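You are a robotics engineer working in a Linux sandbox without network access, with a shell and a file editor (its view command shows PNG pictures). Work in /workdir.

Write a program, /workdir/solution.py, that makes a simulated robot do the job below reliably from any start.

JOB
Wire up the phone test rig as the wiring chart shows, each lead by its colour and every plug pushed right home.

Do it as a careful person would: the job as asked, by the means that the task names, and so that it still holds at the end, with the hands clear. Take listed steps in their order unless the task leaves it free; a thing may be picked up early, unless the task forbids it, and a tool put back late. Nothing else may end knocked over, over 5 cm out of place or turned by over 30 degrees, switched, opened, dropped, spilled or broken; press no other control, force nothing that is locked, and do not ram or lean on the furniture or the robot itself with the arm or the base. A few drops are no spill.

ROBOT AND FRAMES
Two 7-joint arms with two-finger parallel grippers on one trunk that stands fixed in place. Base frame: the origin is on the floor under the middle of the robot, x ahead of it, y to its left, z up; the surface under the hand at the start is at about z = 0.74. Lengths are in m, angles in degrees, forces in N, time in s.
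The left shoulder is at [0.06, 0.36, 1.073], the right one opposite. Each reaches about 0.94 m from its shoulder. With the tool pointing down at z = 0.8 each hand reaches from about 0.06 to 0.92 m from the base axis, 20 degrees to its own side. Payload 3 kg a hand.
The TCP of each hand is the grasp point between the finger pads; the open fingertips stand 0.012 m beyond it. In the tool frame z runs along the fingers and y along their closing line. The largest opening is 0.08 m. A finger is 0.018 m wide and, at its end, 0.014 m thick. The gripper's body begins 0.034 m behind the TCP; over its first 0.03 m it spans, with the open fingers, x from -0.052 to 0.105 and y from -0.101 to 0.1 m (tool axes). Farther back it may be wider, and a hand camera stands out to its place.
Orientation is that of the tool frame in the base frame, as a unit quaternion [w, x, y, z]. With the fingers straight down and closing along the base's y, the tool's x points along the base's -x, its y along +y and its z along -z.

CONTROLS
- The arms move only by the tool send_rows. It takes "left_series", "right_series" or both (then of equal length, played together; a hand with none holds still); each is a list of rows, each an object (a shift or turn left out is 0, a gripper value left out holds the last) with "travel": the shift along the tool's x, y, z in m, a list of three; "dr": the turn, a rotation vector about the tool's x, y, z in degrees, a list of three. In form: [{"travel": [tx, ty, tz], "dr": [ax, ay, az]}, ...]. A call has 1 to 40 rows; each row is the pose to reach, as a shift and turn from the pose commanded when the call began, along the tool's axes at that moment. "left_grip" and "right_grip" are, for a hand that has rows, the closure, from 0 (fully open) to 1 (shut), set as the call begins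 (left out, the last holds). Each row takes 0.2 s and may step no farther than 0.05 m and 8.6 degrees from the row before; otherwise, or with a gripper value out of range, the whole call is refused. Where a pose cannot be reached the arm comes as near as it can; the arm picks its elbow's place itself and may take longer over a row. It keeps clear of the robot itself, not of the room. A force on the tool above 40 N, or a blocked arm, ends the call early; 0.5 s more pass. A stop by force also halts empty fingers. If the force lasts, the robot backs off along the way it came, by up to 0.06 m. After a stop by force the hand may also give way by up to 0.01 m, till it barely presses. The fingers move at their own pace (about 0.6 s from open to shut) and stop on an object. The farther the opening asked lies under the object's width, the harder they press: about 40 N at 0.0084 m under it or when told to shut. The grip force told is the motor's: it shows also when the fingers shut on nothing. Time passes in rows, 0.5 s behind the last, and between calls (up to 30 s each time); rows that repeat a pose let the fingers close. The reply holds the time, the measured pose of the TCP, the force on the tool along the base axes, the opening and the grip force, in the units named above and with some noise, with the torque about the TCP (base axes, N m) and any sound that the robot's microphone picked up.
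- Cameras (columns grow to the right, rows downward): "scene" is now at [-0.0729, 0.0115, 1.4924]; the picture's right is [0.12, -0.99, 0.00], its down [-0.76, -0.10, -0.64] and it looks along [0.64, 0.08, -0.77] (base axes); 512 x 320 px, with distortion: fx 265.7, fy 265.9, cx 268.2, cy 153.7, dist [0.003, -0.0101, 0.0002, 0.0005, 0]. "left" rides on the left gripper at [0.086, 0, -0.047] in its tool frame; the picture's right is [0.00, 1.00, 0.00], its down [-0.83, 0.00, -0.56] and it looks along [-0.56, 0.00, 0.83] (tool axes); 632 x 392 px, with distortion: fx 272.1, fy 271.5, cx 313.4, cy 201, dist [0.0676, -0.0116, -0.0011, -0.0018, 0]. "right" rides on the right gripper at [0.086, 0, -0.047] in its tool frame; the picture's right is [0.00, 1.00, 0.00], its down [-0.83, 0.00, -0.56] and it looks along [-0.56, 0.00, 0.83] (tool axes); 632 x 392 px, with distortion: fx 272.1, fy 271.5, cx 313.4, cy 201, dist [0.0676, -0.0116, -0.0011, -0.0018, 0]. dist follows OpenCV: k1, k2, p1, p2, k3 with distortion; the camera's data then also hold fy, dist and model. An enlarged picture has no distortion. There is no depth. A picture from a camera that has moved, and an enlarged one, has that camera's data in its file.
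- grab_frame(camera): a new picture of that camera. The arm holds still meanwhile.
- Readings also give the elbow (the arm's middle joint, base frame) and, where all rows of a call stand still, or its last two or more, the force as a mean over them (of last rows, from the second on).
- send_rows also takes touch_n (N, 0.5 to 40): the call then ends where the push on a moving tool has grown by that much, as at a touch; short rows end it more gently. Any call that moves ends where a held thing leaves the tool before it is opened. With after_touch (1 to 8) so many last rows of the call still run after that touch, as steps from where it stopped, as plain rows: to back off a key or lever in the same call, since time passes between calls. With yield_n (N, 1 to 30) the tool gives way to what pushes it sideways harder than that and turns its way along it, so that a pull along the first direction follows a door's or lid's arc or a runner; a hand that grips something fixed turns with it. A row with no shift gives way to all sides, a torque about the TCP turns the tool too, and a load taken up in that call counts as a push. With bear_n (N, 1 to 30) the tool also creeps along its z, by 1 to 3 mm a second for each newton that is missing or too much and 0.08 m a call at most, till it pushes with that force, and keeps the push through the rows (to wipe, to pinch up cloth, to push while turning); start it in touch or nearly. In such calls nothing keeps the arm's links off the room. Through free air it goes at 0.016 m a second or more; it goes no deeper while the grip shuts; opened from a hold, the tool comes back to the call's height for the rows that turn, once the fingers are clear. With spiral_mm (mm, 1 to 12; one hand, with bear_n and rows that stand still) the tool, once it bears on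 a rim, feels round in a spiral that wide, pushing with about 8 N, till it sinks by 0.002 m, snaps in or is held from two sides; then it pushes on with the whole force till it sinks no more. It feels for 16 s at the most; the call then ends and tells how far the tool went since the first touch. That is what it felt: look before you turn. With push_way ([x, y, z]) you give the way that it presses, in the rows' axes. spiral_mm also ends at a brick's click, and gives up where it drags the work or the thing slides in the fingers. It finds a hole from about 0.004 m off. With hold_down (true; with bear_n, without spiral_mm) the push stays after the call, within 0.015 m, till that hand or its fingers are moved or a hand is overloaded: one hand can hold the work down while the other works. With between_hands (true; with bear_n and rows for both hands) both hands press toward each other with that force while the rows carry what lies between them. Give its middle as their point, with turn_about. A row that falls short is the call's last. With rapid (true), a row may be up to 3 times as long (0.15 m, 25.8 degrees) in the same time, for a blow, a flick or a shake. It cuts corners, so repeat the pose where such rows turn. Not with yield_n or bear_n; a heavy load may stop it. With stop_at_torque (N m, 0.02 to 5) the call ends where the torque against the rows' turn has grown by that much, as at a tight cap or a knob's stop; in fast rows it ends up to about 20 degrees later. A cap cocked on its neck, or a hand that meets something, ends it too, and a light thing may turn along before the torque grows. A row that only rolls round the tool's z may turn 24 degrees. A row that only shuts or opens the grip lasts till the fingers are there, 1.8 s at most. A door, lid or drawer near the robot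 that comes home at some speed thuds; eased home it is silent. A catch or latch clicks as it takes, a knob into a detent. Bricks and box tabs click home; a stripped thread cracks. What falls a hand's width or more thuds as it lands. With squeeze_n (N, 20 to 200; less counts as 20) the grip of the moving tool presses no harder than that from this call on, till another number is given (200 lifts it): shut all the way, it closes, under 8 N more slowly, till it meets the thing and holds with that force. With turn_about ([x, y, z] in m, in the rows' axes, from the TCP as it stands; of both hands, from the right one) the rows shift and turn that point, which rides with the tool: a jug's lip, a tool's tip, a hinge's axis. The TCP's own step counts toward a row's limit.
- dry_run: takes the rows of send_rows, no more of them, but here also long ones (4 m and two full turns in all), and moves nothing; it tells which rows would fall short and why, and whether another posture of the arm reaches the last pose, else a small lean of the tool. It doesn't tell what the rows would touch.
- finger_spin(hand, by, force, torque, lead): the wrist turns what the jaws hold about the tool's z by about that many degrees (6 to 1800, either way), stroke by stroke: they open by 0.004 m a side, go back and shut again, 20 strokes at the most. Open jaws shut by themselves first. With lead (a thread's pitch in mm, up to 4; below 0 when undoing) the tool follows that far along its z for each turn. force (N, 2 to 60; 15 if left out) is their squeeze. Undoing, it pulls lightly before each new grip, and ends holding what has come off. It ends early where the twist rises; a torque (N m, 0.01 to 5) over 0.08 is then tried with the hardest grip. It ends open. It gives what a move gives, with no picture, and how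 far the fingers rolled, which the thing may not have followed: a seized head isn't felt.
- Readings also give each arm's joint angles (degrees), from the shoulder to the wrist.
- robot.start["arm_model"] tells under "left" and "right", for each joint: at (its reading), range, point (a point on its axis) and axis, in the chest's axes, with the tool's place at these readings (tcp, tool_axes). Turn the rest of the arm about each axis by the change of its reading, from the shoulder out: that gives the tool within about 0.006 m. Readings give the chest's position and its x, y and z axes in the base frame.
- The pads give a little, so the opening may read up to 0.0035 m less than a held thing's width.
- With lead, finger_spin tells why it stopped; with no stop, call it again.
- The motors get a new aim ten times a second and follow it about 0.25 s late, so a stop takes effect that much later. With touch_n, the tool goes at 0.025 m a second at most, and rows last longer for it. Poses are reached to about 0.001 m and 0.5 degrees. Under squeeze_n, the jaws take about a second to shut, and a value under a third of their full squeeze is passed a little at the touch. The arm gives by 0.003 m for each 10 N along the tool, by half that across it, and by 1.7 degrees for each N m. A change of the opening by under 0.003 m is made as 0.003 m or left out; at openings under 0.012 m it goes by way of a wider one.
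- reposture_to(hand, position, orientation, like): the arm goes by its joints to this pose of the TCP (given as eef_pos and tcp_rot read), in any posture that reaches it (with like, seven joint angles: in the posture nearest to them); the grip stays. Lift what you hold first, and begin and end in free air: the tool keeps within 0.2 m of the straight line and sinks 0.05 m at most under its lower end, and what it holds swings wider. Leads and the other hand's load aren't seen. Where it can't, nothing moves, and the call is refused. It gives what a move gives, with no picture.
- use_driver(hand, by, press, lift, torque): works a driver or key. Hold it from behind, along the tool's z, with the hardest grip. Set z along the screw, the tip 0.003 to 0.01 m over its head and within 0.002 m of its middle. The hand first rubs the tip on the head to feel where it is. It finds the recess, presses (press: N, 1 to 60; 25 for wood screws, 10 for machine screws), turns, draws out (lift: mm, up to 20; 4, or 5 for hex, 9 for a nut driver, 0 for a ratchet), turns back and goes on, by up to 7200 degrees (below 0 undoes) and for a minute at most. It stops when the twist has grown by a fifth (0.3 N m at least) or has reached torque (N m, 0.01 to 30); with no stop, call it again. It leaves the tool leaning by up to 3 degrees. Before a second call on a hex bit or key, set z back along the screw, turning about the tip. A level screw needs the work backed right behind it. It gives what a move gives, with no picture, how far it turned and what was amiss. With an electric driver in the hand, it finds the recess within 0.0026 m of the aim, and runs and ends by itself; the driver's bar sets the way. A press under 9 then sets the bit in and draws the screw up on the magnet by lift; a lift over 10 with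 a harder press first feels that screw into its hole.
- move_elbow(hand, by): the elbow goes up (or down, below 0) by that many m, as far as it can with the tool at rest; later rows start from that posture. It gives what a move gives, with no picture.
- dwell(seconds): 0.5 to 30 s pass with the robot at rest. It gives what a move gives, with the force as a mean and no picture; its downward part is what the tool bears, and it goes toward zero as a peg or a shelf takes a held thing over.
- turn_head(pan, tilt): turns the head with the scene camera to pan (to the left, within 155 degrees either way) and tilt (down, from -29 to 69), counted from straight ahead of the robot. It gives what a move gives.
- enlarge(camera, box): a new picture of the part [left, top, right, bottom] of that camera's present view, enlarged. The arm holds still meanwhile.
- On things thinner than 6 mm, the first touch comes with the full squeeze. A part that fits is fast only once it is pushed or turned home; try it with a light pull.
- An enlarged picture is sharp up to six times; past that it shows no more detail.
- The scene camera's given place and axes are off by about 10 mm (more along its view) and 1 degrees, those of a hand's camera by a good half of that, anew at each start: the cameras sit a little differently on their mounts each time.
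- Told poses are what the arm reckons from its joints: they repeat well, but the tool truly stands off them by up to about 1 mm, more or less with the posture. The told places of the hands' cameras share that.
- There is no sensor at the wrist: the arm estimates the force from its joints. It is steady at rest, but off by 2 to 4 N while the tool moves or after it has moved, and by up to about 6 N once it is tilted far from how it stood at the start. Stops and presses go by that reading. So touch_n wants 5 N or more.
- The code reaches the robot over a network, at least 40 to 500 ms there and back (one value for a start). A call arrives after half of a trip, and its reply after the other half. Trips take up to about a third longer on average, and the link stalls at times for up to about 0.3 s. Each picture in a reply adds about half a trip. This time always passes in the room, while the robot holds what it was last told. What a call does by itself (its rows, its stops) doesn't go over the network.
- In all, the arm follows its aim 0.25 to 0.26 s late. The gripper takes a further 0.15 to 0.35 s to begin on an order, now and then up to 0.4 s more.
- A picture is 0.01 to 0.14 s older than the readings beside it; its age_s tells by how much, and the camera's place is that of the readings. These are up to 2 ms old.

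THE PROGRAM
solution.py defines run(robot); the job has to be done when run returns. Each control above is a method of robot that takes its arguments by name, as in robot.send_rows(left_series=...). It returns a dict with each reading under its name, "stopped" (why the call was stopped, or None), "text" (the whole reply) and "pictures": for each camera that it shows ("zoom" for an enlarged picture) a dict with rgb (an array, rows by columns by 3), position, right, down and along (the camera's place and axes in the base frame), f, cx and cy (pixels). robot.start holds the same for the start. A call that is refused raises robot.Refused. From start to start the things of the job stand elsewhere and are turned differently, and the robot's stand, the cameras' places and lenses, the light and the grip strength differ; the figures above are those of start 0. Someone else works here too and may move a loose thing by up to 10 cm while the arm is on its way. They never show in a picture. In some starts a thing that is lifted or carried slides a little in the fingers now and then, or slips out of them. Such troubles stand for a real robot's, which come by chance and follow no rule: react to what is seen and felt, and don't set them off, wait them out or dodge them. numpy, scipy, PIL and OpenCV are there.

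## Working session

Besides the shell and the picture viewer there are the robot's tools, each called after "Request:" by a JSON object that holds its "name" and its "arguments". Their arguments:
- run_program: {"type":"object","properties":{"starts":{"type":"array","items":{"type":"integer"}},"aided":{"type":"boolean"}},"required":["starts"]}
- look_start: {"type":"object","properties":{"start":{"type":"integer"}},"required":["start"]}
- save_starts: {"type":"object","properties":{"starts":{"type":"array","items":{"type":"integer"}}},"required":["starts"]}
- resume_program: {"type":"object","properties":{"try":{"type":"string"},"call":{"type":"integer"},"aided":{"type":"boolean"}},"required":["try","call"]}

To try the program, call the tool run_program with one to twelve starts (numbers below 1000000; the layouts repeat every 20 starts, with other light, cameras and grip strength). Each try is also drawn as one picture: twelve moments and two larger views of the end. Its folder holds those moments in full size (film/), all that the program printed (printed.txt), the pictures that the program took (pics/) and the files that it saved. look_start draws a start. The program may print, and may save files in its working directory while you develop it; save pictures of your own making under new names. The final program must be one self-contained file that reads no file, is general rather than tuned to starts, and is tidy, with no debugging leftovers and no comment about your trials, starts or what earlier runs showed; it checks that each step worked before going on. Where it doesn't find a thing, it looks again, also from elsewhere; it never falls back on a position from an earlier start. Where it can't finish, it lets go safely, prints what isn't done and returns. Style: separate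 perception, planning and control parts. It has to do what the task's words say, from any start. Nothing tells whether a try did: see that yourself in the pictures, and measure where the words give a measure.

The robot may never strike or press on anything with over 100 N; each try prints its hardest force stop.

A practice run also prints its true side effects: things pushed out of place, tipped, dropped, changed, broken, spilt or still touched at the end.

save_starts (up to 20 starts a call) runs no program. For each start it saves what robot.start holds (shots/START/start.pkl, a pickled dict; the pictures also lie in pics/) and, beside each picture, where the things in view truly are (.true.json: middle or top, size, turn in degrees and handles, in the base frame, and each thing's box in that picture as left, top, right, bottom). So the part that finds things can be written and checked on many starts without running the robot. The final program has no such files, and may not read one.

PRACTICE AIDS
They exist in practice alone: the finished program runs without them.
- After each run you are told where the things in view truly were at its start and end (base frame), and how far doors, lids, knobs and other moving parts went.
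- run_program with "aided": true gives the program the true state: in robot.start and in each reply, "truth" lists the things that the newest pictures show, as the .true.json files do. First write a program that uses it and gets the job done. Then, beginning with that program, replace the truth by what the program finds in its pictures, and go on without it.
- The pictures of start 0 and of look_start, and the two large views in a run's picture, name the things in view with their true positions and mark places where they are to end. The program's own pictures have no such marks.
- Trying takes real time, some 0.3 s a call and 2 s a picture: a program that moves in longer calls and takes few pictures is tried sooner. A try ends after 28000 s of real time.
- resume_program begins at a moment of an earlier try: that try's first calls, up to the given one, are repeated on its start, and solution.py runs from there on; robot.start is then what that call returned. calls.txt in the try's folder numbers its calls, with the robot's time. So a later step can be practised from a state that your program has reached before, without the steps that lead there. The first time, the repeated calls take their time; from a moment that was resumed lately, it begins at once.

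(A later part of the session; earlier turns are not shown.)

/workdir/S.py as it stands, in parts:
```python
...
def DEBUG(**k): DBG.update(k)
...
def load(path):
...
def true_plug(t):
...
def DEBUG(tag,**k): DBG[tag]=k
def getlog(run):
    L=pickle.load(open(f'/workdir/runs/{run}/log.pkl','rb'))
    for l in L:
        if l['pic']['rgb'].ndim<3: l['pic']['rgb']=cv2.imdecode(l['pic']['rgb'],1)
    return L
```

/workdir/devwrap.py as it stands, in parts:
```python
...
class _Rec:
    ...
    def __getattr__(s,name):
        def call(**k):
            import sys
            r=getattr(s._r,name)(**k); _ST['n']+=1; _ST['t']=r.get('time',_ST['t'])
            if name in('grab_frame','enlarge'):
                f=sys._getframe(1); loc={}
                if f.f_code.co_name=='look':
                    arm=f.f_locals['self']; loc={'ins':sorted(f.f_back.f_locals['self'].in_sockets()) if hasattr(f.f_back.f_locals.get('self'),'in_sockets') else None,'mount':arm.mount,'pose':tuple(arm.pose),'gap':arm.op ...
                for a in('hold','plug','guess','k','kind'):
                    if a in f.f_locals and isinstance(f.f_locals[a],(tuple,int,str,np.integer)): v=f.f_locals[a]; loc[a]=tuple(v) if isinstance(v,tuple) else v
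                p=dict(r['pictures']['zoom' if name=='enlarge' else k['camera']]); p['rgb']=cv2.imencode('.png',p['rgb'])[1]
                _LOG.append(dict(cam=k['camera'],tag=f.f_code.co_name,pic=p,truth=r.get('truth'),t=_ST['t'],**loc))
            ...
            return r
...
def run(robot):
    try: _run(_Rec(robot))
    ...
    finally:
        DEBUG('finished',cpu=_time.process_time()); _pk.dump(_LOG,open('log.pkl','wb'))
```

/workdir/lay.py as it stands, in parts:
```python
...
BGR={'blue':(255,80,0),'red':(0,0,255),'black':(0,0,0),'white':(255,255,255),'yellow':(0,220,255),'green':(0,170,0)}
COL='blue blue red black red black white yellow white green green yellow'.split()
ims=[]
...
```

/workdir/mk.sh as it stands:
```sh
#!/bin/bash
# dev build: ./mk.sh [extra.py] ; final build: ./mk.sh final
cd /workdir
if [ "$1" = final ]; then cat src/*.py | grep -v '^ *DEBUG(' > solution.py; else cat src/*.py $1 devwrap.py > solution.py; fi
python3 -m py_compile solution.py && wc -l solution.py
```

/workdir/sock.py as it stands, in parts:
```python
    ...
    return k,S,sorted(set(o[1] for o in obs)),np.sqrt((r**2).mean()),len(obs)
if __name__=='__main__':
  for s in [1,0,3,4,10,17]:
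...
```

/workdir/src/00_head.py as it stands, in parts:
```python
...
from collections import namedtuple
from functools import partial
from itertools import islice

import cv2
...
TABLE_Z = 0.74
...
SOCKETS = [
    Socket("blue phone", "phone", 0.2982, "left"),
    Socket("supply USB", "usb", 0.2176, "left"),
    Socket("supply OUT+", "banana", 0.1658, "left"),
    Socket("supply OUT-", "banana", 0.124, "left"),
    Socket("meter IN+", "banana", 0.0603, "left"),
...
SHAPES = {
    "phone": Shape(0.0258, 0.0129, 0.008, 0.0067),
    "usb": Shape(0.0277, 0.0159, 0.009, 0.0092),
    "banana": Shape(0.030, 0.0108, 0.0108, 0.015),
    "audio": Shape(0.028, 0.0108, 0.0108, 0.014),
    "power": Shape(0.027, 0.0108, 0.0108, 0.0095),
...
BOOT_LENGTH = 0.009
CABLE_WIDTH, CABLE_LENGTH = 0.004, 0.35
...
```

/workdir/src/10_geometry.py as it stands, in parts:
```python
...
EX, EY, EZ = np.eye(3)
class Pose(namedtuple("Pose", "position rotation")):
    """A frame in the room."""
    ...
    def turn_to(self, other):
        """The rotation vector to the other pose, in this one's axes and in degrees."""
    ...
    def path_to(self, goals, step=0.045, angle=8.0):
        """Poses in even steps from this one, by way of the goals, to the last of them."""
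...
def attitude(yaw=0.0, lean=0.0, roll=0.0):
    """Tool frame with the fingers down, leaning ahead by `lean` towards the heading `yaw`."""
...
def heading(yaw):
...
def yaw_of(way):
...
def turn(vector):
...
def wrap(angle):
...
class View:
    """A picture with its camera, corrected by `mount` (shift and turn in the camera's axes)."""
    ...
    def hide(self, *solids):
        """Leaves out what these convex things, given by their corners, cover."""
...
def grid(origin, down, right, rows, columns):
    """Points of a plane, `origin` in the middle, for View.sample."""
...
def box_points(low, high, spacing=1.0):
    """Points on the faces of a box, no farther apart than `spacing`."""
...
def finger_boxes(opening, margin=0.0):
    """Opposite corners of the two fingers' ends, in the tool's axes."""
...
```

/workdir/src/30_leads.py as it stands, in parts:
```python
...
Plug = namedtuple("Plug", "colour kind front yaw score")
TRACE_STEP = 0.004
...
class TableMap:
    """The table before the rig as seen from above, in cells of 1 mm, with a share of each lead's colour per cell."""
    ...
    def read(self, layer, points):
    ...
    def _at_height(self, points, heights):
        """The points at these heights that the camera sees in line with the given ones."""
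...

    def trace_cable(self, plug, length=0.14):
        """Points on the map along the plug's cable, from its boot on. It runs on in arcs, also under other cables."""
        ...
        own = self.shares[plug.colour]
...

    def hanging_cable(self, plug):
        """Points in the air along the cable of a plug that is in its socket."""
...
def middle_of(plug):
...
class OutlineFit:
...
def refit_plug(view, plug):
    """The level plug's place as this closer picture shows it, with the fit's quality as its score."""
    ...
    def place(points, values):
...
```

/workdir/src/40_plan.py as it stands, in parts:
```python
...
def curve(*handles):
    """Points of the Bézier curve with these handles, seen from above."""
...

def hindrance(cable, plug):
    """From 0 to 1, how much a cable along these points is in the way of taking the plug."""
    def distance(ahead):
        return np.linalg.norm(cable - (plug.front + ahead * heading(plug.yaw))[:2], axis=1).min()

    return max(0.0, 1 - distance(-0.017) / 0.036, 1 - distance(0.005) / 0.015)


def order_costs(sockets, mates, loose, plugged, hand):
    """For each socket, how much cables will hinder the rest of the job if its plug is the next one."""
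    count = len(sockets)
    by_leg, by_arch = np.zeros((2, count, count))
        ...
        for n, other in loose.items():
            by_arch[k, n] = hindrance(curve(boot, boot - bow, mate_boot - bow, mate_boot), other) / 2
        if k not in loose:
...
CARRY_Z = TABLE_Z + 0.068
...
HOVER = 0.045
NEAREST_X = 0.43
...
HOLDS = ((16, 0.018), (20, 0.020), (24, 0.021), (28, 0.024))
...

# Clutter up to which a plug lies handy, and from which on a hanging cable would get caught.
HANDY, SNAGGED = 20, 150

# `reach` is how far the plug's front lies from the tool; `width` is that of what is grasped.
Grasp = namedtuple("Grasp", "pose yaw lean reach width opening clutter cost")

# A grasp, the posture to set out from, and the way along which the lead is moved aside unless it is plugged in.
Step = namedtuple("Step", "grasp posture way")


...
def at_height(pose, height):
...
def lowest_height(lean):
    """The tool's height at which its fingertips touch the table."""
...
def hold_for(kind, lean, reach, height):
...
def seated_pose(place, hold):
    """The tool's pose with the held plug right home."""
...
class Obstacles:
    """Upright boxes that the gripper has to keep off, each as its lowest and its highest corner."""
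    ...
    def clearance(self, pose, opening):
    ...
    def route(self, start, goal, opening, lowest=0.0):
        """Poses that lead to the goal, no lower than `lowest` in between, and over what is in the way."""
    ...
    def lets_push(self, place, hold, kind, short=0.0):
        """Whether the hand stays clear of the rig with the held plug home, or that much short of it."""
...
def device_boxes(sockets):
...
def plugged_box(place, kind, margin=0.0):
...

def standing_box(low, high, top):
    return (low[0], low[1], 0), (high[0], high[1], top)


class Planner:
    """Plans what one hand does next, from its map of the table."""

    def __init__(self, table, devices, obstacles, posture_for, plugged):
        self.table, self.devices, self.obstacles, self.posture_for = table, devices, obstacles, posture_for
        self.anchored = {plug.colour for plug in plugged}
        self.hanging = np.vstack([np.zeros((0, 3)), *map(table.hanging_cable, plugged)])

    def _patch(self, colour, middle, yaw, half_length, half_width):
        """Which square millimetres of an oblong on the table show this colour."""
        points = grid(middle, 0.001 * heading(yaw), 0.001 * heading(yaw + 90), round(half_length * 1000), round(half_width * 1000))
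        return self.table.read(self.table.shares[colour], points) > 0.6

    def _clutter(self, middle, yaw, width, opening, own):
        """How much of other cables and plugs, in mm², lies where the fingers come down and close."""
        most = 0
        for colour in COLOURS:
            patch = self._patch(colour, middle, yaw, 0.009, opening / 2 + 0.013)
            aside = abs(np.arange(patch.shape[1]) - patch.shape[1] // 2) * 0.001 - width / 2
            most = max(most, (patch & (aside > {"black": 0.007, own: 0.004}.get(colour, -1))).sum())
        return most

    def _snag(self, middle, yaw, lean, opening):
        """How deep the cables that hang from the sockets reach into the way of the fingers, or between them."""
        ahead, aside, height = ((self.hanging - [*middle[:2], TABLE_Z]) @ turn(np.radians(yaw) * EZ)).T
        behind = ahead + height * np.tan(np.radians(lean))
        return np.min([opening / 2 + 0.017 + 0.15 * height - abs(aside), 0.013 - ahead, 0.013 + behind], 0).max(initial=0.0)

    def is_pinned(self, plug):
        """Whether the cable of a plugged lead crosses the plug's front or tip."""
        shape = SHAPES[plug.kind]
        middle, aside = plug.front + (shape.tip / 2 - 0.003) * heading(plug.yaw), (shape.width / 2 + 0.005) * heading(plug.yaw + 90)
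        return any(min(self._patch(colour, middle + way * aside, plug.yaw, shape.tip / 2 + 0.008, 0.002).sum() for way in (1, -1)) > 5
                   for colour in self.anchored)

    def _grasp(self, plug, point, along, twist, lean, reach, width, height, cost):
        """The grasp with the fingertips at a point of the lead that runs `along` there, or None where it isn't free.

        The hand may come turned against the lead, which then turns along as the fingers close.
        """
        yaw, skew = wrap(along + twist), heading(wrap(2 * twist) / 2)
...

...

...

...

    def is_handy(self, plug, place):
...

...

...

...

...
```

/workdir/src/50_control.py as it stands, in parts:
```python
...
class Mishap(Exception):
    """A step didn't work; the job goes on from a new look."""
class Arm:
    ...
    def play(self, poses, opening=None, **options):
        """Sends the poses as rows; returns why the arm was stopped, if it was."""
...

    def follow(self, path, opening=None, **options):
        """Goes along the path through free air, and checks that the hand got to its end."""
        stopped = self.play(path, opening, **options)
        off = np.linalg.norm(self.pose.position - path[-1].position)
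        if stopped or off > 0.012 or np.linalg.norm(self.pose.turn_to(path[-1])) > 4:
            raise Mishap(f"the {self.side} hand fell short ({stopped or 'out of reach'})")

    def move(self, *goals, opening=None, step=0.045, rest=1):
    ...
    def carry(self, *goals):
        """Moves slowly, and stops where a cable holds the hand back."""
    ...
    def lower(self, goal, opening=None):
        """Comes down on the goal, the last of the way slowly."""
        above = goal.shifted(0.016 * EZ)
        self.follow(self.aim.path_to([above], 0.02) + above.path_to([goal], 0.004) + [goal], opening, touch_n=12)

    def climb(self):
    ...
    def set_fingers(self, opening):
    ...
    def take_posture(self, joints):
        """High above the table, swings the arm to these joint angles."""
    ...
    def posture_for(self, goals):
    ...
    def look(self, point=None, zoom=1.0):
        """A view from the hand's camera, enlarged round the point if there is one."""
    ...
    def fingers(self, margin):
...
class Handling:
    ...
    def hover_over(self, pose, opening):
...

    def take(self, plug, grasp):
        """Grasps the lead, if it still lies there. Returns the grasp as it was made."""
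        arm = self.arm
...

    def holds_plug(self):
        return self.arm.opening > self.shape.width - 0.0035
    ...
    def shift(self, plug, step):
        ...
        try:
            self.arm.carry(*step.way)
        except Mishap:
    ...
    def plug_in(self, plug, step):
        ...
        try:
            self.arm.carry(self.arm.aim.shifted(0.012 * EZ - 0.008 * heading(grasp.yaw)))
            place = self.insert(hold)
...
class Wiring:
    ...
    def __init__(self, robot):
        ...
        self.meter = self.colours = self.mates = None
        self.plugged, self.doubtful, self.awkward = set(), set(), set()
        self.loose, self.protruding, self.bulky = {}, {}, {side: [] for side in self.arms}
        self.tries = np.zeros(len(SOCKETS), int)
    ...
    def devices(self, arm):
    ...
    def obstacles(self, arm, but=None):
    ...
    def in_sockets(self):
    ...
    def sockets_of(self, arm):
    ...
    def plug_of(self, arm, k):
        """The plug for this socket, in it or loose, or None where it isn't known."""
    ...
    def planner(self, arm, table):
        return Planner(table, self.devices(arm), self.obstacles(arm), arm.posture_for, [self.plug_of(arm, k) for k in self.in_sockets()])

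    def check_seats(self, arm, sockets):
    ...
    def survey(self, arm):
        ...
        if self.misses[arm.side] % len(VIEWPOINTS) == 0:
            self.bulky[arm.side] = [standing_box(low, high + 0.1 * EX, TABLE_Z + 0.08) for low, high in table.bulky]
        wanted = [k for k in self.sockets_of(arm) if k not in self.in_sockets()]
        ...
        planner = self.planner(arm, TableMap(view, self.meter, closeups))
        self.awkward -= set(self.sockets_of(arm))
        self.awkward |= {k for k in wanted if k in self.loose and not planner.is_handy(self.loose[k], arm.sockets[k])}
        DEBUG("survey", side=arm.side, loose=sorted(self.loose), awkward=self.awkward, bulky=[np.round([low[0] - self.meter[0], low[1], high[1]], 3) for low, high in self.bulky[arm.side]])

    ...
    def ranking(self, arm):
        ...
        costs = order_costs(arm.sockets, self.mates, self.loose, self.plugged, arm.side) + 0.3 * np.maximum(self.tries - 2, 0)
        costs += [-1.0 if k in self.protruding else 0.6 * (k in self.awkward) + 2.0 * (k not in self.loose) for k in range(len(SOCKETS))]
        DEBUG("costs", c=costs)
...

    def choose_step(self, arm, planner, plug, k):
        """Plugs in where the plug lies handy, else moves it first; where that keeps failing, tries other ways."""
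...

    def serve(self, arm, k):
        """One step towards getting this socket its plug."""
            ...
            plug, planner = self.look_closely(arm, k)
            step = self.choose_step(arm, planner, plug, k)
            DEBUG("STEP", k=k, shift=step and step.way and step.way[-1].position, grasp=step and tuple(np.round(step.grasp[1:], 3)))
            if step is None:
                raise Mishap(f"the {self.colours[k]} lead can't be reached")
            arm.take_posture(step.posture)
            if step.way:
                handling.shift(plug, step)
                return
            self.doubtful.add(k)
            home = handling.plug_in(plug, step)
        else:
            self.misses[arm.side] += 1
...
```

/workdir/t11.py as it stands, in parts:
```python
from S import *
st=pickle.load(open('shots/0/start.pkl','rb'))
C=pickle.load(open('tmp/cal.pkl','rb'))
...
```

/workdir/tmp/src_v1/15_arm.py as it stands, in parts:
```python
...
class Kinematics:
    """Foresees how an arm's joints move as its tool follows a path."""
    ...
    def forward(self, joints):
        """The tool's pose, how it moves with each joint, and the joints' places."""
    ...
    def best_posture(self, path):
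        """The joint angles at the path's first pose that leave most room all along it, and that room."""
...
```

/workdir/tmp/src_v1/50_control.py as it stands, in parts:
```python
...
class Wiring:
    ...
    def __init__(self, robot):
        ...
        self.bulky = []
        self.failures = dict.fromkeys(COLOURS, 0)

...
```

View /workdir/tmp/a.png

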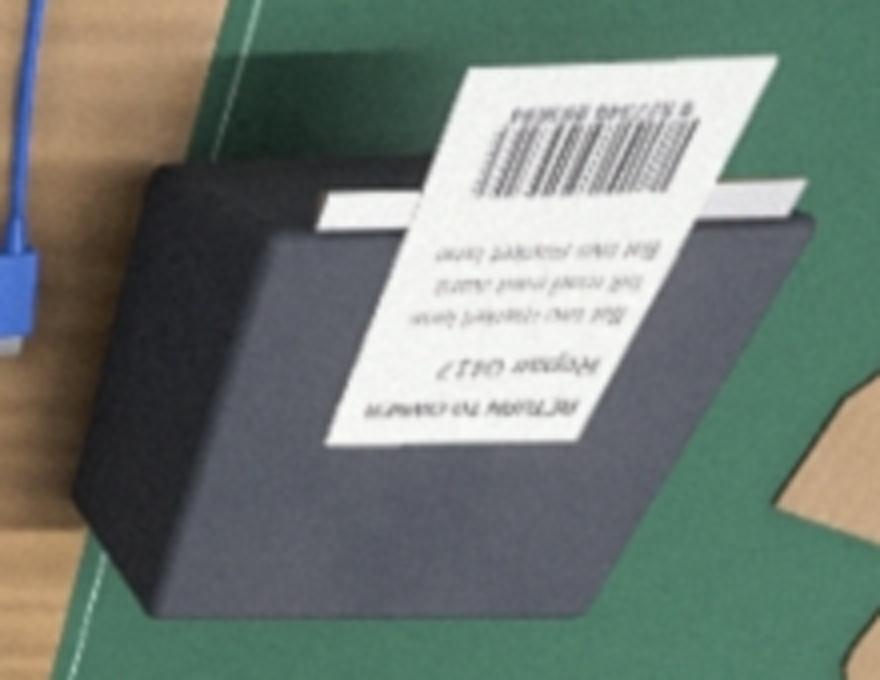

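```bash
cd /workdir; cp -r src tmp/src_v4; cat ed.py; python3 - <<'E'
import re
p='src/40_plan.py'; s=open(p).read()
def sub(a,b):
    global s
    assert s.count(a)==1,(s.count(a),a); s=s.replace(a,b)
sub('''def hindrance(cable, plug):
    """From 0 to 1, how much a cable along these points is in the way of taking the plug."""
    def distance(ahead):
        return np.linalg.norm(cable - (plug.front + ahead * heading(plug.yaw))[:2], axis=1).min()

    return max(0.0, 1 - distance(-0.017) / 0.036, 1 - distance(0.005) / 0.015)
''','''def hindrance(cable, plug):
    """From 0 to 1, how much a cable along these points is in the way of taking the plug.

    Near the sockets, where it starts, it hangs high enough to be swept aside.
    """
    def distance(ahead):
        return np.linalg.norm(cable - (plug.front + ahead * heading(plug.yaw))[:2], axis=1).min()

    nearness = max(0.0, 1 - distance(-0.017) / 0.032, 1 - distance(0.005) / 0.015)
    return nearness * np.interp(cable[0, 0] - plug.front[0], (0.04, 0.08), (0.5, 1.0))
''')
sub('''by_arch[k, n] = hindrance(curve(boot, boot - bow, mate_boot - bow, mate_boot), other) / 2''','''by_arch[k, n] = hindrance(curve(boot, boot - bow, mate_boot - bow, mate_boot), other) / 2''')
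sub('''# Clutter up to which a plug lies handy, and from which on a hanging cable would get caught.
HANDY, SNAGGED = 20, 150

# `reach` is how far the plug's front lies from the tool; `width` is that of what is grasped.
Grasp = namedtuple("Grasp", "pose yaw lean reach width opening clutter cost")

# A grasp, the posture to set out from, and the way along which the lead is moved aside unless it is plugged in.
Step = namedtuple("Step", "grasp posture way")
''','''# Cables above this height can be swept aside by fingers that pass over the plugs on the table.
SWEPT_Z = TABLE_Z + 0.016

# Costs are counted in mm² of other cables under the fingers.
HANDY, SHIFT_COST, FAILURE_COST, SNAG_COST = 20, 50, 45, 200

# `reach` is how far the plug's front lies from the tool; `width` is that of what is grasped.
# Where cables hang in the way, the shut fingers come down aside by `entry` and sweep in from there.
# The lead is lifted off along `draw`; `blockers` are the colours of the leads that lie under the fingers.
Grasp = namedtuple("Grasp", "pose yaw lean reach width opening entry draw blockers cost")

# A grasp, the posture to set out from, and the way along which the lead is moved aside unless it is plugged in.
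Step = namedtuple("Step", "grasp posture way")
''')
sub('''def standing_box(low, high, top):
    return (low[0], low[1], 0), (high[0], high[1], top)
''','''def standing_box(low, high, top):
    return (low[0], low[1], 0), (high[0], high[1], top)


def printer_boxes(low, high):
    """Round a label printer whose dark side shows between these corners, and round the label that overhangs its front."""
    inner, outer = low[1] - 0.003, max(high[1], low[1] + 0.13)
    return [standing_box((low[0] - 0.003, inner), (low[0] + 0.12, outer), TABLE_Z + 0.085),
            standing_box((low[0] - 0.042, inner + 0.018), (low[0], outer), TABLE_Z + 0.085)]


def lifting(grasp):
    """The poses by which a lead is lifted off the table, and drawn out from under other cables."""
    return [grasp.pose.shifted(0.006 * EZ), grasp.pose.shifted(0.014 * EZ + grasp.draw)]
''')
i=s.index('class Planner:')
s=s[:i]+'''class Planner:
    """Plans what one hand does next, from its map of the table."""

    # Where the fingers may come down beside a grasp, the nearest first.
    ENTRIES = np.vstack([np.zeros(3), *(far * heading(np.arange(0, 360, 15.0)) for far in np.arange(0.004, 0.05, 0.004))])

    def __init__(self, table, devices, obstacles, posture_for, plugged, failures):
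        self.table, self.devices, self.obstacles, self.posture_for = table, devices, obstacles, posture_for
        self.failures, self.anchored = failures, {plug.colour for plug in plugged}
        self.hanging, self.lying = np.zeros((0, 3)), dict(table.shares)
        for plug in plugged:
            cable = table.hanging_cable(plug)
            self.hanging = np.vstack([self.hanging, cable[cable[:, 2] > SWEPT_Z]])
            self.lying[plug.colour] = self.lying[plug.colour] * ~table.behind(cable[cable[:, 2] > SWEPT_Z], 0.009)

    def _patch(self, layer, middle, yaw, half_length, half_width):
        """Which square millimetres of an oblong on the table show a colour."""
        points = grid(middle, 0.001 * heading(yaw), 0.001 * heading(yaw + 90), round(half_length * 1000), round(half_width * 1000))
        return self.table.read(layer, points) > 0.6

    def _clutter(self, middle, yaw, opening, own):
        """For each colour, how much of cables and other plugs, in mm², lies where the fingers come down and close."""
        areas = {}
        for colour, layer in self.lying.items():
            patch = self._patch(layer, middle, yaw, 0.009, opening / 2 + 0.013)
            aside = abs(np.arange(patch.shape[1]) - patch.shape[1] // 2) * 0.001 - (opening - 0.009) / 2
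            areas[colour] = (patch & (aside > {"black": 0.007, own: 0.004}.get(colour, -1))).sum()
        return areas

    def _snags(self, middles, yaw, lean, opening):
        """Whether fingers that come down at these places meet a hanging cable, or get it between them."""
        offsets = (self.hanging - np.asarray(middles)[..., None, :] * [1, 1, 0] - TABLE_Z * EZ) @ turn(np.radians(yaw) * EZ)
        ahead, aside, height = np.moveaxis(offsets, -1, 0)
        return ((abs(aside) < opening / 2 + 0.0185) & (ahead < 0.014) & (ahead > -0.014 - height * np.tan(np.radians(lean)))).any(-1)

    def _entry(self, point, pose, yaw, lean):
        """The nearest place beside a grasp where the shut fingers can come down between the hanging cables, or None."""
        for entry in self.ENTRIES[~self._snags(point + self.ENTRIES, yaw, lean, 0.0)][:30]:
            if all(self.obstacles.clearance(pose.shifted(part * entry + 0.011 * EZ), 0.0) > 0.005 for part in (1.0, 0.5)):
                return entry
        return None

    def _is_pinned(self, plug):
        """Whether the cable of a plugged lead crosses the plug's front or tip."""
        shape = SHAPES[plug.kind]
        middle, aside = plug.front + (shape.tip / 2 - 0.003) * heading(plug.yaw), (shape.width / 2 + 0.005) * heading(plug.yaw + 90)
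        return any(min(self._patch(self.table.shares[colour], middle + way * aside, plug.yaw, shape.tip / 2 + 0.008, 0.002).sum()
                       for way in (1, -1)) > 5 for colour in self.anchored)

    def _grasp(self, plug, point, along, twist, lean, reach, width, height, cost):
        """The grasp with the fingertips at a point of the lead that runs `along` there, or None where it isn't free.

        The hand may come turned against the lead, which then turns along as the fingers close.
        """
        yaw, skew = wrap(along + twist), wrap(2 * twist) / 2
        opening = (width + 0.016 * abs(heading(skew)[1])) / heading(skew)[0] + 0.009
        ahead = 0.01 * heading(lean)[1]
        pose = Pose(np.r_[(point - ahead * heading(yaw))[:2], height], attitude(yaw, lean))
        if self.obstacles.clearance(pose, opening) < 0.005:
            return None
        entry, snags = None, self._snags(point, yaw, lean, opening)
        if snags:
            entry = self._entry(point, pose, yaw, lean)
            cost += SNAG_COST if entry is None else 5 + 400 * np.linalg.norm(entry)
        draw = -(0.026 if snags or not plug.score or self._is_pinned(plug) else 0.008) * heading(along + skew)
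        clutter = self._clutter(point, yaw, opening, plug.colour)
        blockers = {colour for colour, area in clutter.items() if area > HANDY}
        cost += max(clutter.values()) + 0.8 * abs(skew) + 0.15 * max(abs(yaw) - 45, 0)
        return Grasp(pose, yaw, lean, reach + ahead * np.sign(heading(twist)[0]), width, opening, entry, draw, blockers, cost)

    def _body_grasps(self, plug, holds, twists):
        grasps = []
        for lean, reach in holds:
            back = reach - 0.01 * heading(lean)[1]
            grasps += [self._grasp(plug, plug.front - back * heading(plug.yaw), plug.yaw, twist, lean, back,
                                   SHAPES[plug.kind].width, lowest_height(lean) + 0.0012, 0.3 * abs(lean)) for twist in twists]
        return [grasp for grasp in grasps if grasp and plug.score]

    def _cable_grasps(self, plug):
        cable, grasps = self.table.trace_cable(plug), []
        for n in range(2, len(cable) - 2, 2):
            along, reach = yaw_of(cable[n - 2] - cable[n + 2]), SHAPES[plug.kind].length + BOOT_LENGTH + TRACE_STEP * n
            grasps += [self._grasp(plug, cable[n], along, twist, lean, reach, CABLE_WIDTH, lowest_height(lean) + 0.0005, 22 + 4 * n + 0.3 * lean)
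                       for lean, twist in ((0, 0), (12, 0), (12, 20), (12, -20), (12, 35), (12, -35), (0, 180))]
        return [grasp for grasp in grasps if grasp]

    def _direct_grasps(self, plug, place):
        """Grasps with which the plug can be pushed home at `place`."""
        holds = [(lean, reach) for lean, reach in HOLDS
                 if self.devices.lets_push(place, hold_for(plug.kind, lean, reach, lowest_height(lean) + 0.0012), plug.kind)]
        return self._body_grasps(plug, holds or HOLDS[-1:], (0, 10, -10, 20, -20))

    def should_wait(self, plug, place, movable):
        """Whether the plug will lie handy only once leads of the `movable` colours have been taken."""
        blockers = [grasp.blockers for grasp in self._direct_grasps(plug, place) if grasp.cost < SNAG_COST or grasp.blockers]
        return all(blockers) and any(colours <= movable for colours in blockers)

    def _step(self, grasp, goals, way=None):
        posture = self.posture_for([grasp.pose.shifted(2 * HOVER * EZ), grasp.pose, *lifting(grasp), *goals])
        return None if posture is None else Step(grasp, posture, way)

    def _plug_step(self, grasp, plug, place):
        seat = seated_pose(place, hold_for(plug.kind, grasp.lean, grasp.reach, grasp.pose.position[2]))
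        return self._step(grasp, [at_height(grasp.pose, CARRY_Z), seat.shifted(-0.03 * EX), seat, seat.shifted(0.07 * EZ)])

    def _free_spots(self, plug, place, mate, mate_side):
        """Places to lay the plug in, the best first; `mate` is the lead's other plug, if it is known."""
        body = plug.front - np.arange(-0.012, 0.04, 0.004)[:, None] * heading(plug.yaw)
        busy = self.table.busy & ~self.table.behind(np.vstack([body, self.table.trace_cable(plug, 0.1)]), 0.02)
        free = ndimage.distance_transform_edt(~busy & self.table.seen) * self.table.STEP
        spots = grid(np.r_[place[0] - 0.125, plug.front[1:]], 0.01 * EX, 0.01 * EY, 8, 18).reshape(-1, 3)
        spots = spots[spots[:, 0] > NEAREST_X]
        room = np.minimum(self.table.read(free, spots - 0.018 * EX), 2 * self.table.read(free, spots + 0.005 * EX))
        cost = 0.5 * np.linalg.norm(spots - plug.front, axis=1) + 0.5 * np.linalg.norm(spots - place, axis=1) - 10 * np.minimum(room, 0.03)
        if mate is not None:
            cost += 0.1 * (mate_side * (mate.front[1] - spots[:, 1]) < 0.02)
            cost += 10 * np.maximum(np.linalg.norm(spots - mate.front, axis=1) - 0.2, 0)
        return spots[np.argsort(cost)][:250]

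    def _shift_step(self, grasp, plug, spots, mate):
        """How to lay the plug down in one of the spots with this grasp, or None.

        Held far down its cable, the plug can only be pulled, and then points to where it came from.
        """
        facing = 0 if grasp.draw @ heading(grasp.yaw) < 0 else 180
        by_cable, trails = grasp.width == CABLE_WIDTH, grasp.reach > 0.065
        height = TABLE_Z + 0.04 if by_cable else CARRY_Z - 0.012
        for spot in spots:
            yaw = yaw_of(plug.front - spot) if trails else 0.0
            if trails and (abs(yaw) > 50 or np.linalg.norm(plug.front - spot) < 0.04):
                continue
            end = Pose(np.r_[(spot - grasp.reach * heading(yaw))[:2], grasp.pose.position[2] + 0.002], attitude(yaw + facing, grasp.lean))
            taut = plug.colour in self.anchored and np.linalg.norm(end.position - mate.front) > CABLE_LENGTH + 0.04 - grasp.reach
            if taut or self._snags(end.position, yaw + facing, grasp.lean, grasp.width):
                continue
            turning = at_height(end, height).shifted(0.02 * by_cable * heading(yaw))
            again = Pose(np.r_[(spot - 0.02 * heading(yaw))[:2], TABLE_Z + 0.015], attitude(yaw, 20))
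            if all(self.obstacles.clearance(pose, 0.03) > 0.01 for pose in (again, end, turning)):
                way = [*self.obstacles.route(lifting(grasp)[-1], turning, grasp.width, height), end]
                return self._step(grasp, way, way)
        return None

    def next_step(self, plug, place, mate, mate_side):
        """The cheapest way to plug the plug in at `place`, or to move it to where it lies handier, or None."""
        shifts = self._cable_grasps(plug) + self._body_grasps(plug, ((0, 0.017), (12, 0.021)), (0, 15, -15, 30, -30))
        shifts += self._body_grasps(plug, ((0, 0.017),), (180,))
        options = [(grasp, False) for grasp in self._direct_grasps(plug, place)] + [(grasp, True) for grasp in shifts]

        def cost(option):
            grasp, shifted = option
            alike = sum((step.way is not None) == shifted and np.linalg.norm(step.grasp.pose.position - grasp.pose.position) < 0.011
                        for step in self.failures)
            return grasp.cost + SHIFT_COST * shifted + FAILURE_COST * alike

        spots = self._free_spots(plug, place, mate, mate_side)
        for grasp, shifted in sorted(options, key=cost)[:60]:
            step = self._shift_step(grasp, plug, spots, mate) if shifted else self._plug_step(grasp, plug, place)
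            if step:
                return step
        return None
'''
open(p,'w').write(s)

p='src/30_leads.py'; s=open(p).read()
sub('''    def trace_cable(self, plug, length=0.14):''','''    def behind(self, points, width):
        """Which cells a band of this width along the points covers, as the camera sees it."""
        cells = np.rint(self.cells(self._at_height(points, self.HEIGHT))[:, ::-1]).astype(np.int32)
        return cv2.polylines(np.zeros(self.seen.shape, np.uint8), [cells], False, 1, round(width / self.STEP)) > 0

    def trace_cable(self, plug, length=0.14):''')
open(p,'w').write(s)

p='src/00_head.py'; s=open(p).read()
sub('from functools import partial\nfrom itertools import islice\n','')
open(p,'w').write(s)

p='src/50_control.py'; s=open(p).read()
sub('''    def follow(self, path, opening=None, **options):
        """Goes along the path through free air, and checks that the hand got to its end."""
        stopped = self.play(path, opening, **options)
        off = np.linalg.norm(self.pose.position - path[-1].position)
        if stopped or off > 0.012 or np.linalg.norm(self.pose.turn_to(path[-1])) > 4:
            raise Mishap(f"the {self.side} hand fell short ({stopped or 'out of reach'})")
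''','''    def follow(self, path, opening=None, near=0.0, **options):
        """Goes along the path, and checks that the hand got to its end, or that `near` to it where it was stopped."""
        stopped = self.play(path, opening, **options)
        off = np.linalg.norm(self.pose.position - path[-1].position)
        if off > (near if stopped else 0.012) or np.linalg.norm(self.pose.turn_to(path[-1])) > 4:
            raise Mishap(f"the {self.side} hand {'was stopped' if stopped else 'fell short'}")
''')
sub('''        """Comes down on the goal, the last of the way slowly."""
        above = goal.shifted(0.016 * EZ)
        self.follow(self.aim.path_to([above], 0.02) + above.path_to([goal], 0.004) + [goal], opening, touch_n=12)
''','''        """Comes down on the goal, the last of the way slowly. A cable under the fingers may hold them up a little."""
        above = at_height(goal, min(goal.position[2] + 0.016, self.aim.position[2]))
        self.follow(self.aim.path_to([above], 0.02) + above.path_to([goal], 0.004) + [goal], opening, 0.008, touch_n=12)
        if self.pose.position[2] > goal.position[2] + 0.0015:
            self.move(self.pose)
''')
a=s.index('    def take(self, plug, grasp):'); b=s.index('    def holds_plug(self):')
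s=s[:a]+'''    def aim_anew(self, plug, grasp):
        """The plug as the hand's camera shows it now, and the grasp moved along where it shows clearly."""
        seen = refit_plug(self.arm.look(middle_of(plug), 3), plug)
        shift, ahead = middle_of(seen) - middle_of(plug), heading(plug.yaw)
        DEBUG("hover", d=shift * 1000, yaw=seen.yaw - plug.yaw, q=seen.score)
        if seen.score < 0.5:
            return plug._replace(score=seen.score), grasp
        shift -= 0.7 * (shift @ ahead) * ahead
        return plug._replace(front=plug.front + shift, score=seen.score), grasp._replace(pose=grasp.pose.shifted(shift))

    def sweep_in(self, grasp):
        """Slides the shut fingers in just above the plug and opens them there, which pushes hanging cables aside."""
        above = grasp.pose.shifted((self.shape.height + 0.0025) * EZ)
        self.arm.move(at_height(above, self.arm.aim.position[2]).shifted(grasp.entry), rest=0)
        self.arm.lower(above.shifted(grasp.entry))
        self.arm.carry(at_height(above, self.arm.aim.position[2]))
        self.arm.set_fingers(grasp.opening)

    def take(self, plug, grasp):
        """Grasps the lead, if it still lies there, and lifts it off. Returns the grasp as it was made."""
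        arm, by_body, sweeps = self.arm, grasp.width > CABLE_WIDTH, grasp.entry is not None
        self.hover_over(grasp.pose, 0.0 if sweeps else grasp.opening)
        if by_body:
            plug, grasp = self.aim_anew(plug, grasp)
            if plug.score < 0.35:
                raise Mishap(f"the {self.colour} plug is no longer where it was")
        if sweeps:
            self.sweep_in(grasp)
            if by_body:
                plug, grasp = self.aim_anew(plug, grasp)
        arm.lower(grasp.pose, grasp.opening)
        arm.set_fingers(0.0)
        miss = arm.pose.position - grasp.pose.position
        DEBUG("gripped", gap=arm.opening, force=arm.force, err=miss * 1000)
        least, most = (grasp.width - 0.0028, grasp.width + 0.0005) if by_body else (0.0005, 0.012)
        if not least < arm.opening < most:
            arm.set_fingers(grasp.opening)
            raise Mishap(f"the fingers didn't close on the {self.colour} lead alone")
        return grasp._replace(pose=grasp.pose.shifted(miss), reach=grasp.reach - miss @ heading(grasp.yaw))

'''+s[b:]
sub('"""Grasps the lead, if it still lies there, and lifts it off. Returns','"""Grasps the lead, if it still lies there. Returns')
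sub('self.arm.carry(*step.way)','self.arm.carry(*lifting(grasp), *step.way)')
sub('self.arm.carry(self.arm.aim.shifted(0.012 * EZ - 0.008 * heading(grasp.yaw)))','self.arm.carry(*lifting(grasp))')
sub('''        self.plugged, self.doubtful, self.awkward = set(), set(), set()
''','''        self.plugged, self.doubtful, self.waiting, self.failures = set(), set(), set(), []
''')
sub('''        return Planner(table, self.devices(arm), self.obstacles(arm), arm.posture_for, [self.plug_of(arm, k) for k in self.in_sockets()])
''','''        plugged = [self.plug_of(arm, k) for k in self.in_sockets()]
        return Planner(table, self.devices(arm), self.obstacles(arm), arm.posture_for, plugged, self.failures)
''')
sub('''[standing_box(low, high + 0.1 * EX, TABLE_Z + 0.08) for low, high in table.bulky]''','''[box for corners in table.bulky for box in printer_boxes(*corners)]''')
sub('''        self.awkward -= set(self.sockets_of(arm))
        self.awkward |= {k for k in wanted if k in self.loose and not planner.is_handy(self.loose[k], arm.sockets[k])}
''','''        self.waiting -= set(self.sockets_of(arm))
        for k in set(wanted) & set(self.loose):
            movable = {colour for n, colour in enumerate(self.colours) if n != k and n not in self.in_sockets()}
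            if planner.should_wait(self.loose[k], arm.sockets[k], movable):
                self.waiting.add(k)
''')
sub('awkward=self.awkward','waiting=self.waiting')
sub('0.6 * (k in self.awkward)','0.6 * (k in self.waiting)')
a=s.index('    def choose_step(self'); b=s.index('    def serve(self')
s=s[:a]+s[b:]
sub('''            step = self.choose_step(arm, planner, plug, k)
            DEBUG("STEP", k=k, shift=step and step.way and step.way[-1].position, grasp=step and tuple(np.round(step.grasp[1:], 3)))
''','''            mate = self.mates[k]
            step = planner.next_step(plug, arm.sockets[k], self.plug_of(arm, mate), np.sign(k - mate))
            DEBUG("STEP", k=k, shift=step and step.way and step.way[-1].position, grasp=step and tuple(np.round([*step.grasp[1:6], step.grasp.cost], 3)), entry=step and step.grasp.entry, draw=step and np.linalg.norm(step.grasp.draw), bl=step and step.grasp.blockers, at=plug.front)
''')
sub('''            arm.take_posture(step.posture)
            if step.way:
                handling.shift(plug, step)
                return
            self.doubtful.add(k)
''','''            arm.take_posture(step.posture)
            self.tried.append(step)
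            if step.way:
                handling.shift(plug, step)
                return
            self.doubtful.add(k)
''')
s=s.replace('self.failures','self.tried')
open(p,'w').write(s)
p='src/40_plan.py'; s=open(p).read()
s=s.replace('self.failures','self.tried').replace('failures','tried').replace('FAILURE_COST','RETRY_COST')
open(p,'w').write(s)

p='devwrap.py'; s=open(p).read()
sub("_pk.dump(_LOG,open('log.pkl','wb'))","[_pk.dump(_LOG[i:i+70],open(f'log{i//70}.pkl','wb')) for i in range(0,len(_LOG),70)]")
sub("'sockets':arm.sockets}","'sockets':arm.sockets,'joints':arm.joints,'bulky':getattr(f.f_back.f_locals.get('self'),'bulky',None)}")
sub("loc[a]=tuple(v) if isinstance(v,tuple) else v","loc[a]=tuple(v) if isinstance(v,tuple) else v")
open(p,'w').write(s)
p='S.py'; s=open(p).read()
sub("L=pickle.load(open(f'/workdir/runs/{run}/log.pkl','rb'))","L=sum((pickle.load(open(f,'rb')) for f in sorted(_g.glob(f'/workdir/runs/{run}/log*.pkl'))),[])")
sub("""    for l in L:
        if l['pic']['rgb'].ndim<3: l['pic']['rgb']=cv2.imdecode(l['pic']['rgb'],1)
    return L""","""    return Lazy(L)
class Lazy(list):
    def __getitem__(s,i):
        l=list.__getitem__(s,i)
        if l['pic']['rgb'].ndim<3: l['pic']['rgb']=cv2.imdecode(l['pic']['rgb'],1)
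        return l""")
open(p,'w').write(s)
E
./mk.sh
```

```text
def sub(path,old,new,count=1):
    s=open(path).read()
    assert old in s,(path,old[:60])
    open(path,'w').write(s.replace(old,new,count))
def between(path,a,b,new):
    s=open(path).read(); i=s.index(a); j=s.index(b,i) if b else len(s)
    open(path,'w').write(s[:i]+new+s[j:])
1789 solution.py
```

```bash
cd /workdir; python3 - <<'E'
from ed import *
sub('src/40_plan.py',"[grasp.blockers for grasp in self._direct_grasps(plug, place) if grasp.cost < SNAG_COST or grasp.blockers]","[grasp.blockers for grasp in self._direct_grasps(plug, place)]")
E
cat > t25.py <<'E'
# replay the planner on logged close looks: t25.py RUN:p,k:p,k ...   (p = the table view of the close look)
from S import *
import sys
COL='blue blue red black red black white yellow white green green yellow'.split()
st=pickle.load(open('shots/0/start.pkl','rb'))
def planner_of(l,closeups=()):
    S=l['sockets']; meter=S.mean(0)-np.mean([s.offset for s in SOCKETS])*EY
    v=View(l['pic'],l['mount']); ks=l.get('ins') or []
    v.hide(*[Pose(*l['pose']).place(box_points(*b)) for b in finger_boxes(l['gap'],0.002)],*[box_points(*plugged_box(S[j],SOCKETS[j].kind,0.002)) for j in ks])
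    t=TableMap(v,meter,closeups)
    K=Kinematics(st,l['cam']); j0=l['joints'] if 'joints' in l else K.follow(K.rest,K.forward(K.rest)[0].path_to([Pose(*l['pose'])]))[0]
    bulky=sum((l.get('bulky') or {}).values(),[])
    ob=Obstacles(device_boxes(S)+bulky+[standing_box(a,b,b[2]) for a,b in [plugged_box(S[j],SOCKETS[j].kind) for j in ks]])
    return t,Planner(t,Obstacles(device_boxes(S)),ob,lambda g:K.best_posture(j0,g),[Plug(COL[j],SOCKETS[j].kind,S[j],0,1) for j in ks],[]),ks,S
def draw(t,pl,step,centre=None):
    Z=2; im=cv2.resize(np.ascontiguousarray(t.rgb[:,:,::-1]),None,fx=Z,fy=Z,interpolation=cv2.INTER_CUBIC); px=lambda p:tuple(int(a*Z+Z/2) for a in t.cells(p)[::-1])
    for p in pl.hanging: cv2.circle(im,px(p),1,(255,0,255),-1)
    if step:
        g=step.grasp
        for pose,o,col in [(g.pose,g.opening,(0,255,255))]+([(step.way[-1],g.opening,(255,255,0))] if step.way else [])+([(g.pose.shifted(g.entry),0,(0,128,255))] if g.entry is not None else []):
            for b in finger_boxes(o):
                q=pose.place(box_points(*b)); q=q[q[:,2]<np.median(q[:,2])]; cv2.polylines(im,[cv2.convexHull(np.array([px(p) for p in q]))],True,col,1)
    return im[:250*Z,(330-125)*Z:(330+125)*Z]
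def replay(L,n,k):
    l=L[n]; c=L[n-1]; cv=View(c['pic'],c['mount']); t,pl,ks,S=planner_of(l,[cv]); plug=refit_plug(cv,Plug(*c['plug']))
    if plug.score<0.5: plug=Plug(*c['plug'])._replace(score=0.0)
    mate=[j for j in range(12) if COL[j]==COL[k] and j!=k][0]; t0=time.time()
    step=pl.next_step(plug,S[k],Plug(COL[mate],SOCKETS[mate].kind,S[mate],0,1) if mate in ks else None,np.sign(k-mate))
    print(n,k,f'q{plug.score:.2f}',step and (np.round([*step.grasp[1:6],step.grasp.cost],3),step.grasp.entry,step.grasp.blockers,step.way and step.way[-1].position),round(time.time()-t0,1))
    im=draw(t,pl,step); cv2.putText(im,f'p{n} k{k}',(5,490),0,0.6,(255,255,255),2); return im
def sheet(ims,cols=3):
    cols=min(cols,len(ims))
    while len(ims)%cols: ims.append(0*ims[0])
    cv2.imwrite('tmp/a.png',np.vstack([np.hstack(ims[i:i+cols]) for i in range(0,len(ims),cols)]))
if __name__=='__main__':
    ims=[]
    for a in sys.argv[1:]:
        run,*items=a.split(':'); L=getlog(run)
        for it in items: ims.append(replay(L,*map(int,it.split(','))))
    sheet(ims)
E
cat > t27.py <<'E'
from t25 import *
ims=[]
for run,ns in (('010_start17',(19,28,36,43,50)),('010_start3',None)):
    L=getlog(run)
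    if ns is None: ns=[i for i in range(len(L)) if list.__getitem__(L,i)['tag']=='survey' and L[i]['pic']['rgb'].shape[1]==632 and L[i]['pic']['f']<300][1:7]
    for n in ns:
        l=L[n]; S=l['sockets']; T=[t for t in l['truth'] if 'plug' in t['name']]
        l['ins']=[k for k in range(12) if any(np.linalg.norm(np.array(t['centre'])-S[k]+0.013*EX)<0.006 for t in T)]
        t,pl,ks,S=planner_of(l); l['bulky']={0:[b for c in t.bulky for b in printer_boxes(*c)]}; t,pl,ks,S=planner_of(l)
        for tt in T:
            p=true_plug(tt)
            if p.front[2]>0.76: continue
            kk=[k for k in range(12) if COL[k]==p.colour and SOCKETS[k].kind==p.kind and k not in ks and SOCKETS[k].hand==l['cam']]
            if not kk: continue
            t0=time.time(); step=pl.next_step(p,S[kk[0]],Plug(p.colour,p.kind,p.front+0.05*EY,0,1),1)
            if not step or step.way or step.grasp.entry is not None:
                print(run,n,kk,step and (np.round([*step.grasp[1:6],step.grasp.cost],3),step.grasp.entry,step.grasp.blockers,step.way and step.way[-1].position),round(time.time()-t0,1))
                im=draw(t,pl,step); ims.append(im)
sheet(ims[:6])
E
python3 t27.py
```

```text
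010_start17 19 [0] (array([ 10.   ,  12.   ,   0.141,   0.004,   0.019, 145.6  ]), None, set(), array([0.4729, 0.1184, 0.7553])) 0.2
010_start17 19 [1] (array([24.906, 12.   ,  0.055,  0.004,  0.025, 69.6  ]), None, set(), array([0.5545, 0.1859, 0.7553])) 0.2
010_start17 28 [0] (array([ 11.5  ,  12.   ,   0.141,   0.004,   0.019, 145.6  ]), None, set(), array([0.4729, 0.1184, 0.7553])) 0.2
010_start17 28 [1] (array([25.   , 12.   ,  0.055,  0.004,  0.025, 69.6  ]), None, set(), array([0.5545, 0.1859, 0.7553])) 0.2
010_start17 36 [0] (array([ 10.   ,  12.   ,   0.141,   0.004,   0.019, 145.6  ]), None, set(), array([0.4729, 0.1184, 0.7553])) 0.2
010_start17 36 [1] (array([25.   , 12.   ,  0.055,  0.004,  0.025, 69.6  ]), None, set(), array([0.5545, 0.1859, 0.7553])) 0.2
010_start17 36 [4] (array([-19.   ,  16.   ,   0.018,   0.011,   0.02 ,   9.8  ]), array([0., 0., 0.]), set(), None) 0.5
010_start17 43 [0] (array([ 11.5  ,  12.   ,   0.141,   0.004,   0.019, 145.6  ]), None, set(), array([0.4729, 0.1184, 0.7553])) 0.2
010_start17 43 [1] (array([25.   , 12.   ,  0.055,  0.004,  0.025, 69.6  ]), None, set(), array([0.5545, 0.1859, 0.7553])) 0.2
010_start17 50 [0] (array([ 11.5  ,  12.   ,   0.141,   0.004,   0.019, 145.6  ]), None, set(), array([0.4729, 0.1184, 0.7553])) 0.2
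010_start17 50 [1] (array([25.   , 12.   ,  0.055,  0.004,  0.025, 69.6  ]), None, set(), array([0.5545, 0.1859, 0.7553])) 0.3
010_start3 19 [0] (array([-44.   ,   0.   ,   0.017,   0.013,   0.027,  12.   ]), None, set(), array([0.4721, 0.2232, 0.7544])) 0.2
010_start3 28 [0] (array([-44.   ,   0.   ,   0.017,   0.013,   0.027,  12.   ]), None, set(), array([0.5421, 0.2632, 0.7544])) 0.2
010_start3 36 [0] (array([-44.   ,   0.   ,   0.017,   0.013,   0.027,  12.   ]), None, set(), array([0.5421, 0.2632, 0.7544])) 0.2
010_start3 43 [0] (array([-44.   ,   0.   ,   0.017,   0.013,   0.027,  12.   ]), None, set(), array([0.5121, 0.1932, 0.7544])) 0.3
010_start3 43 [3] (array([39.   , 24.   ,  0.021,  0.011,  0.02 , 12.2  ]), array([0., 0., 0.]), set(), None) 0.8
010_start3 49 [0] (array([-44.   ,   0.   ,   0.017,   0.013,   0.027,  12.   ]), None, set(), array([0.5421, 0.2632, 0.7544])) 0.3
```

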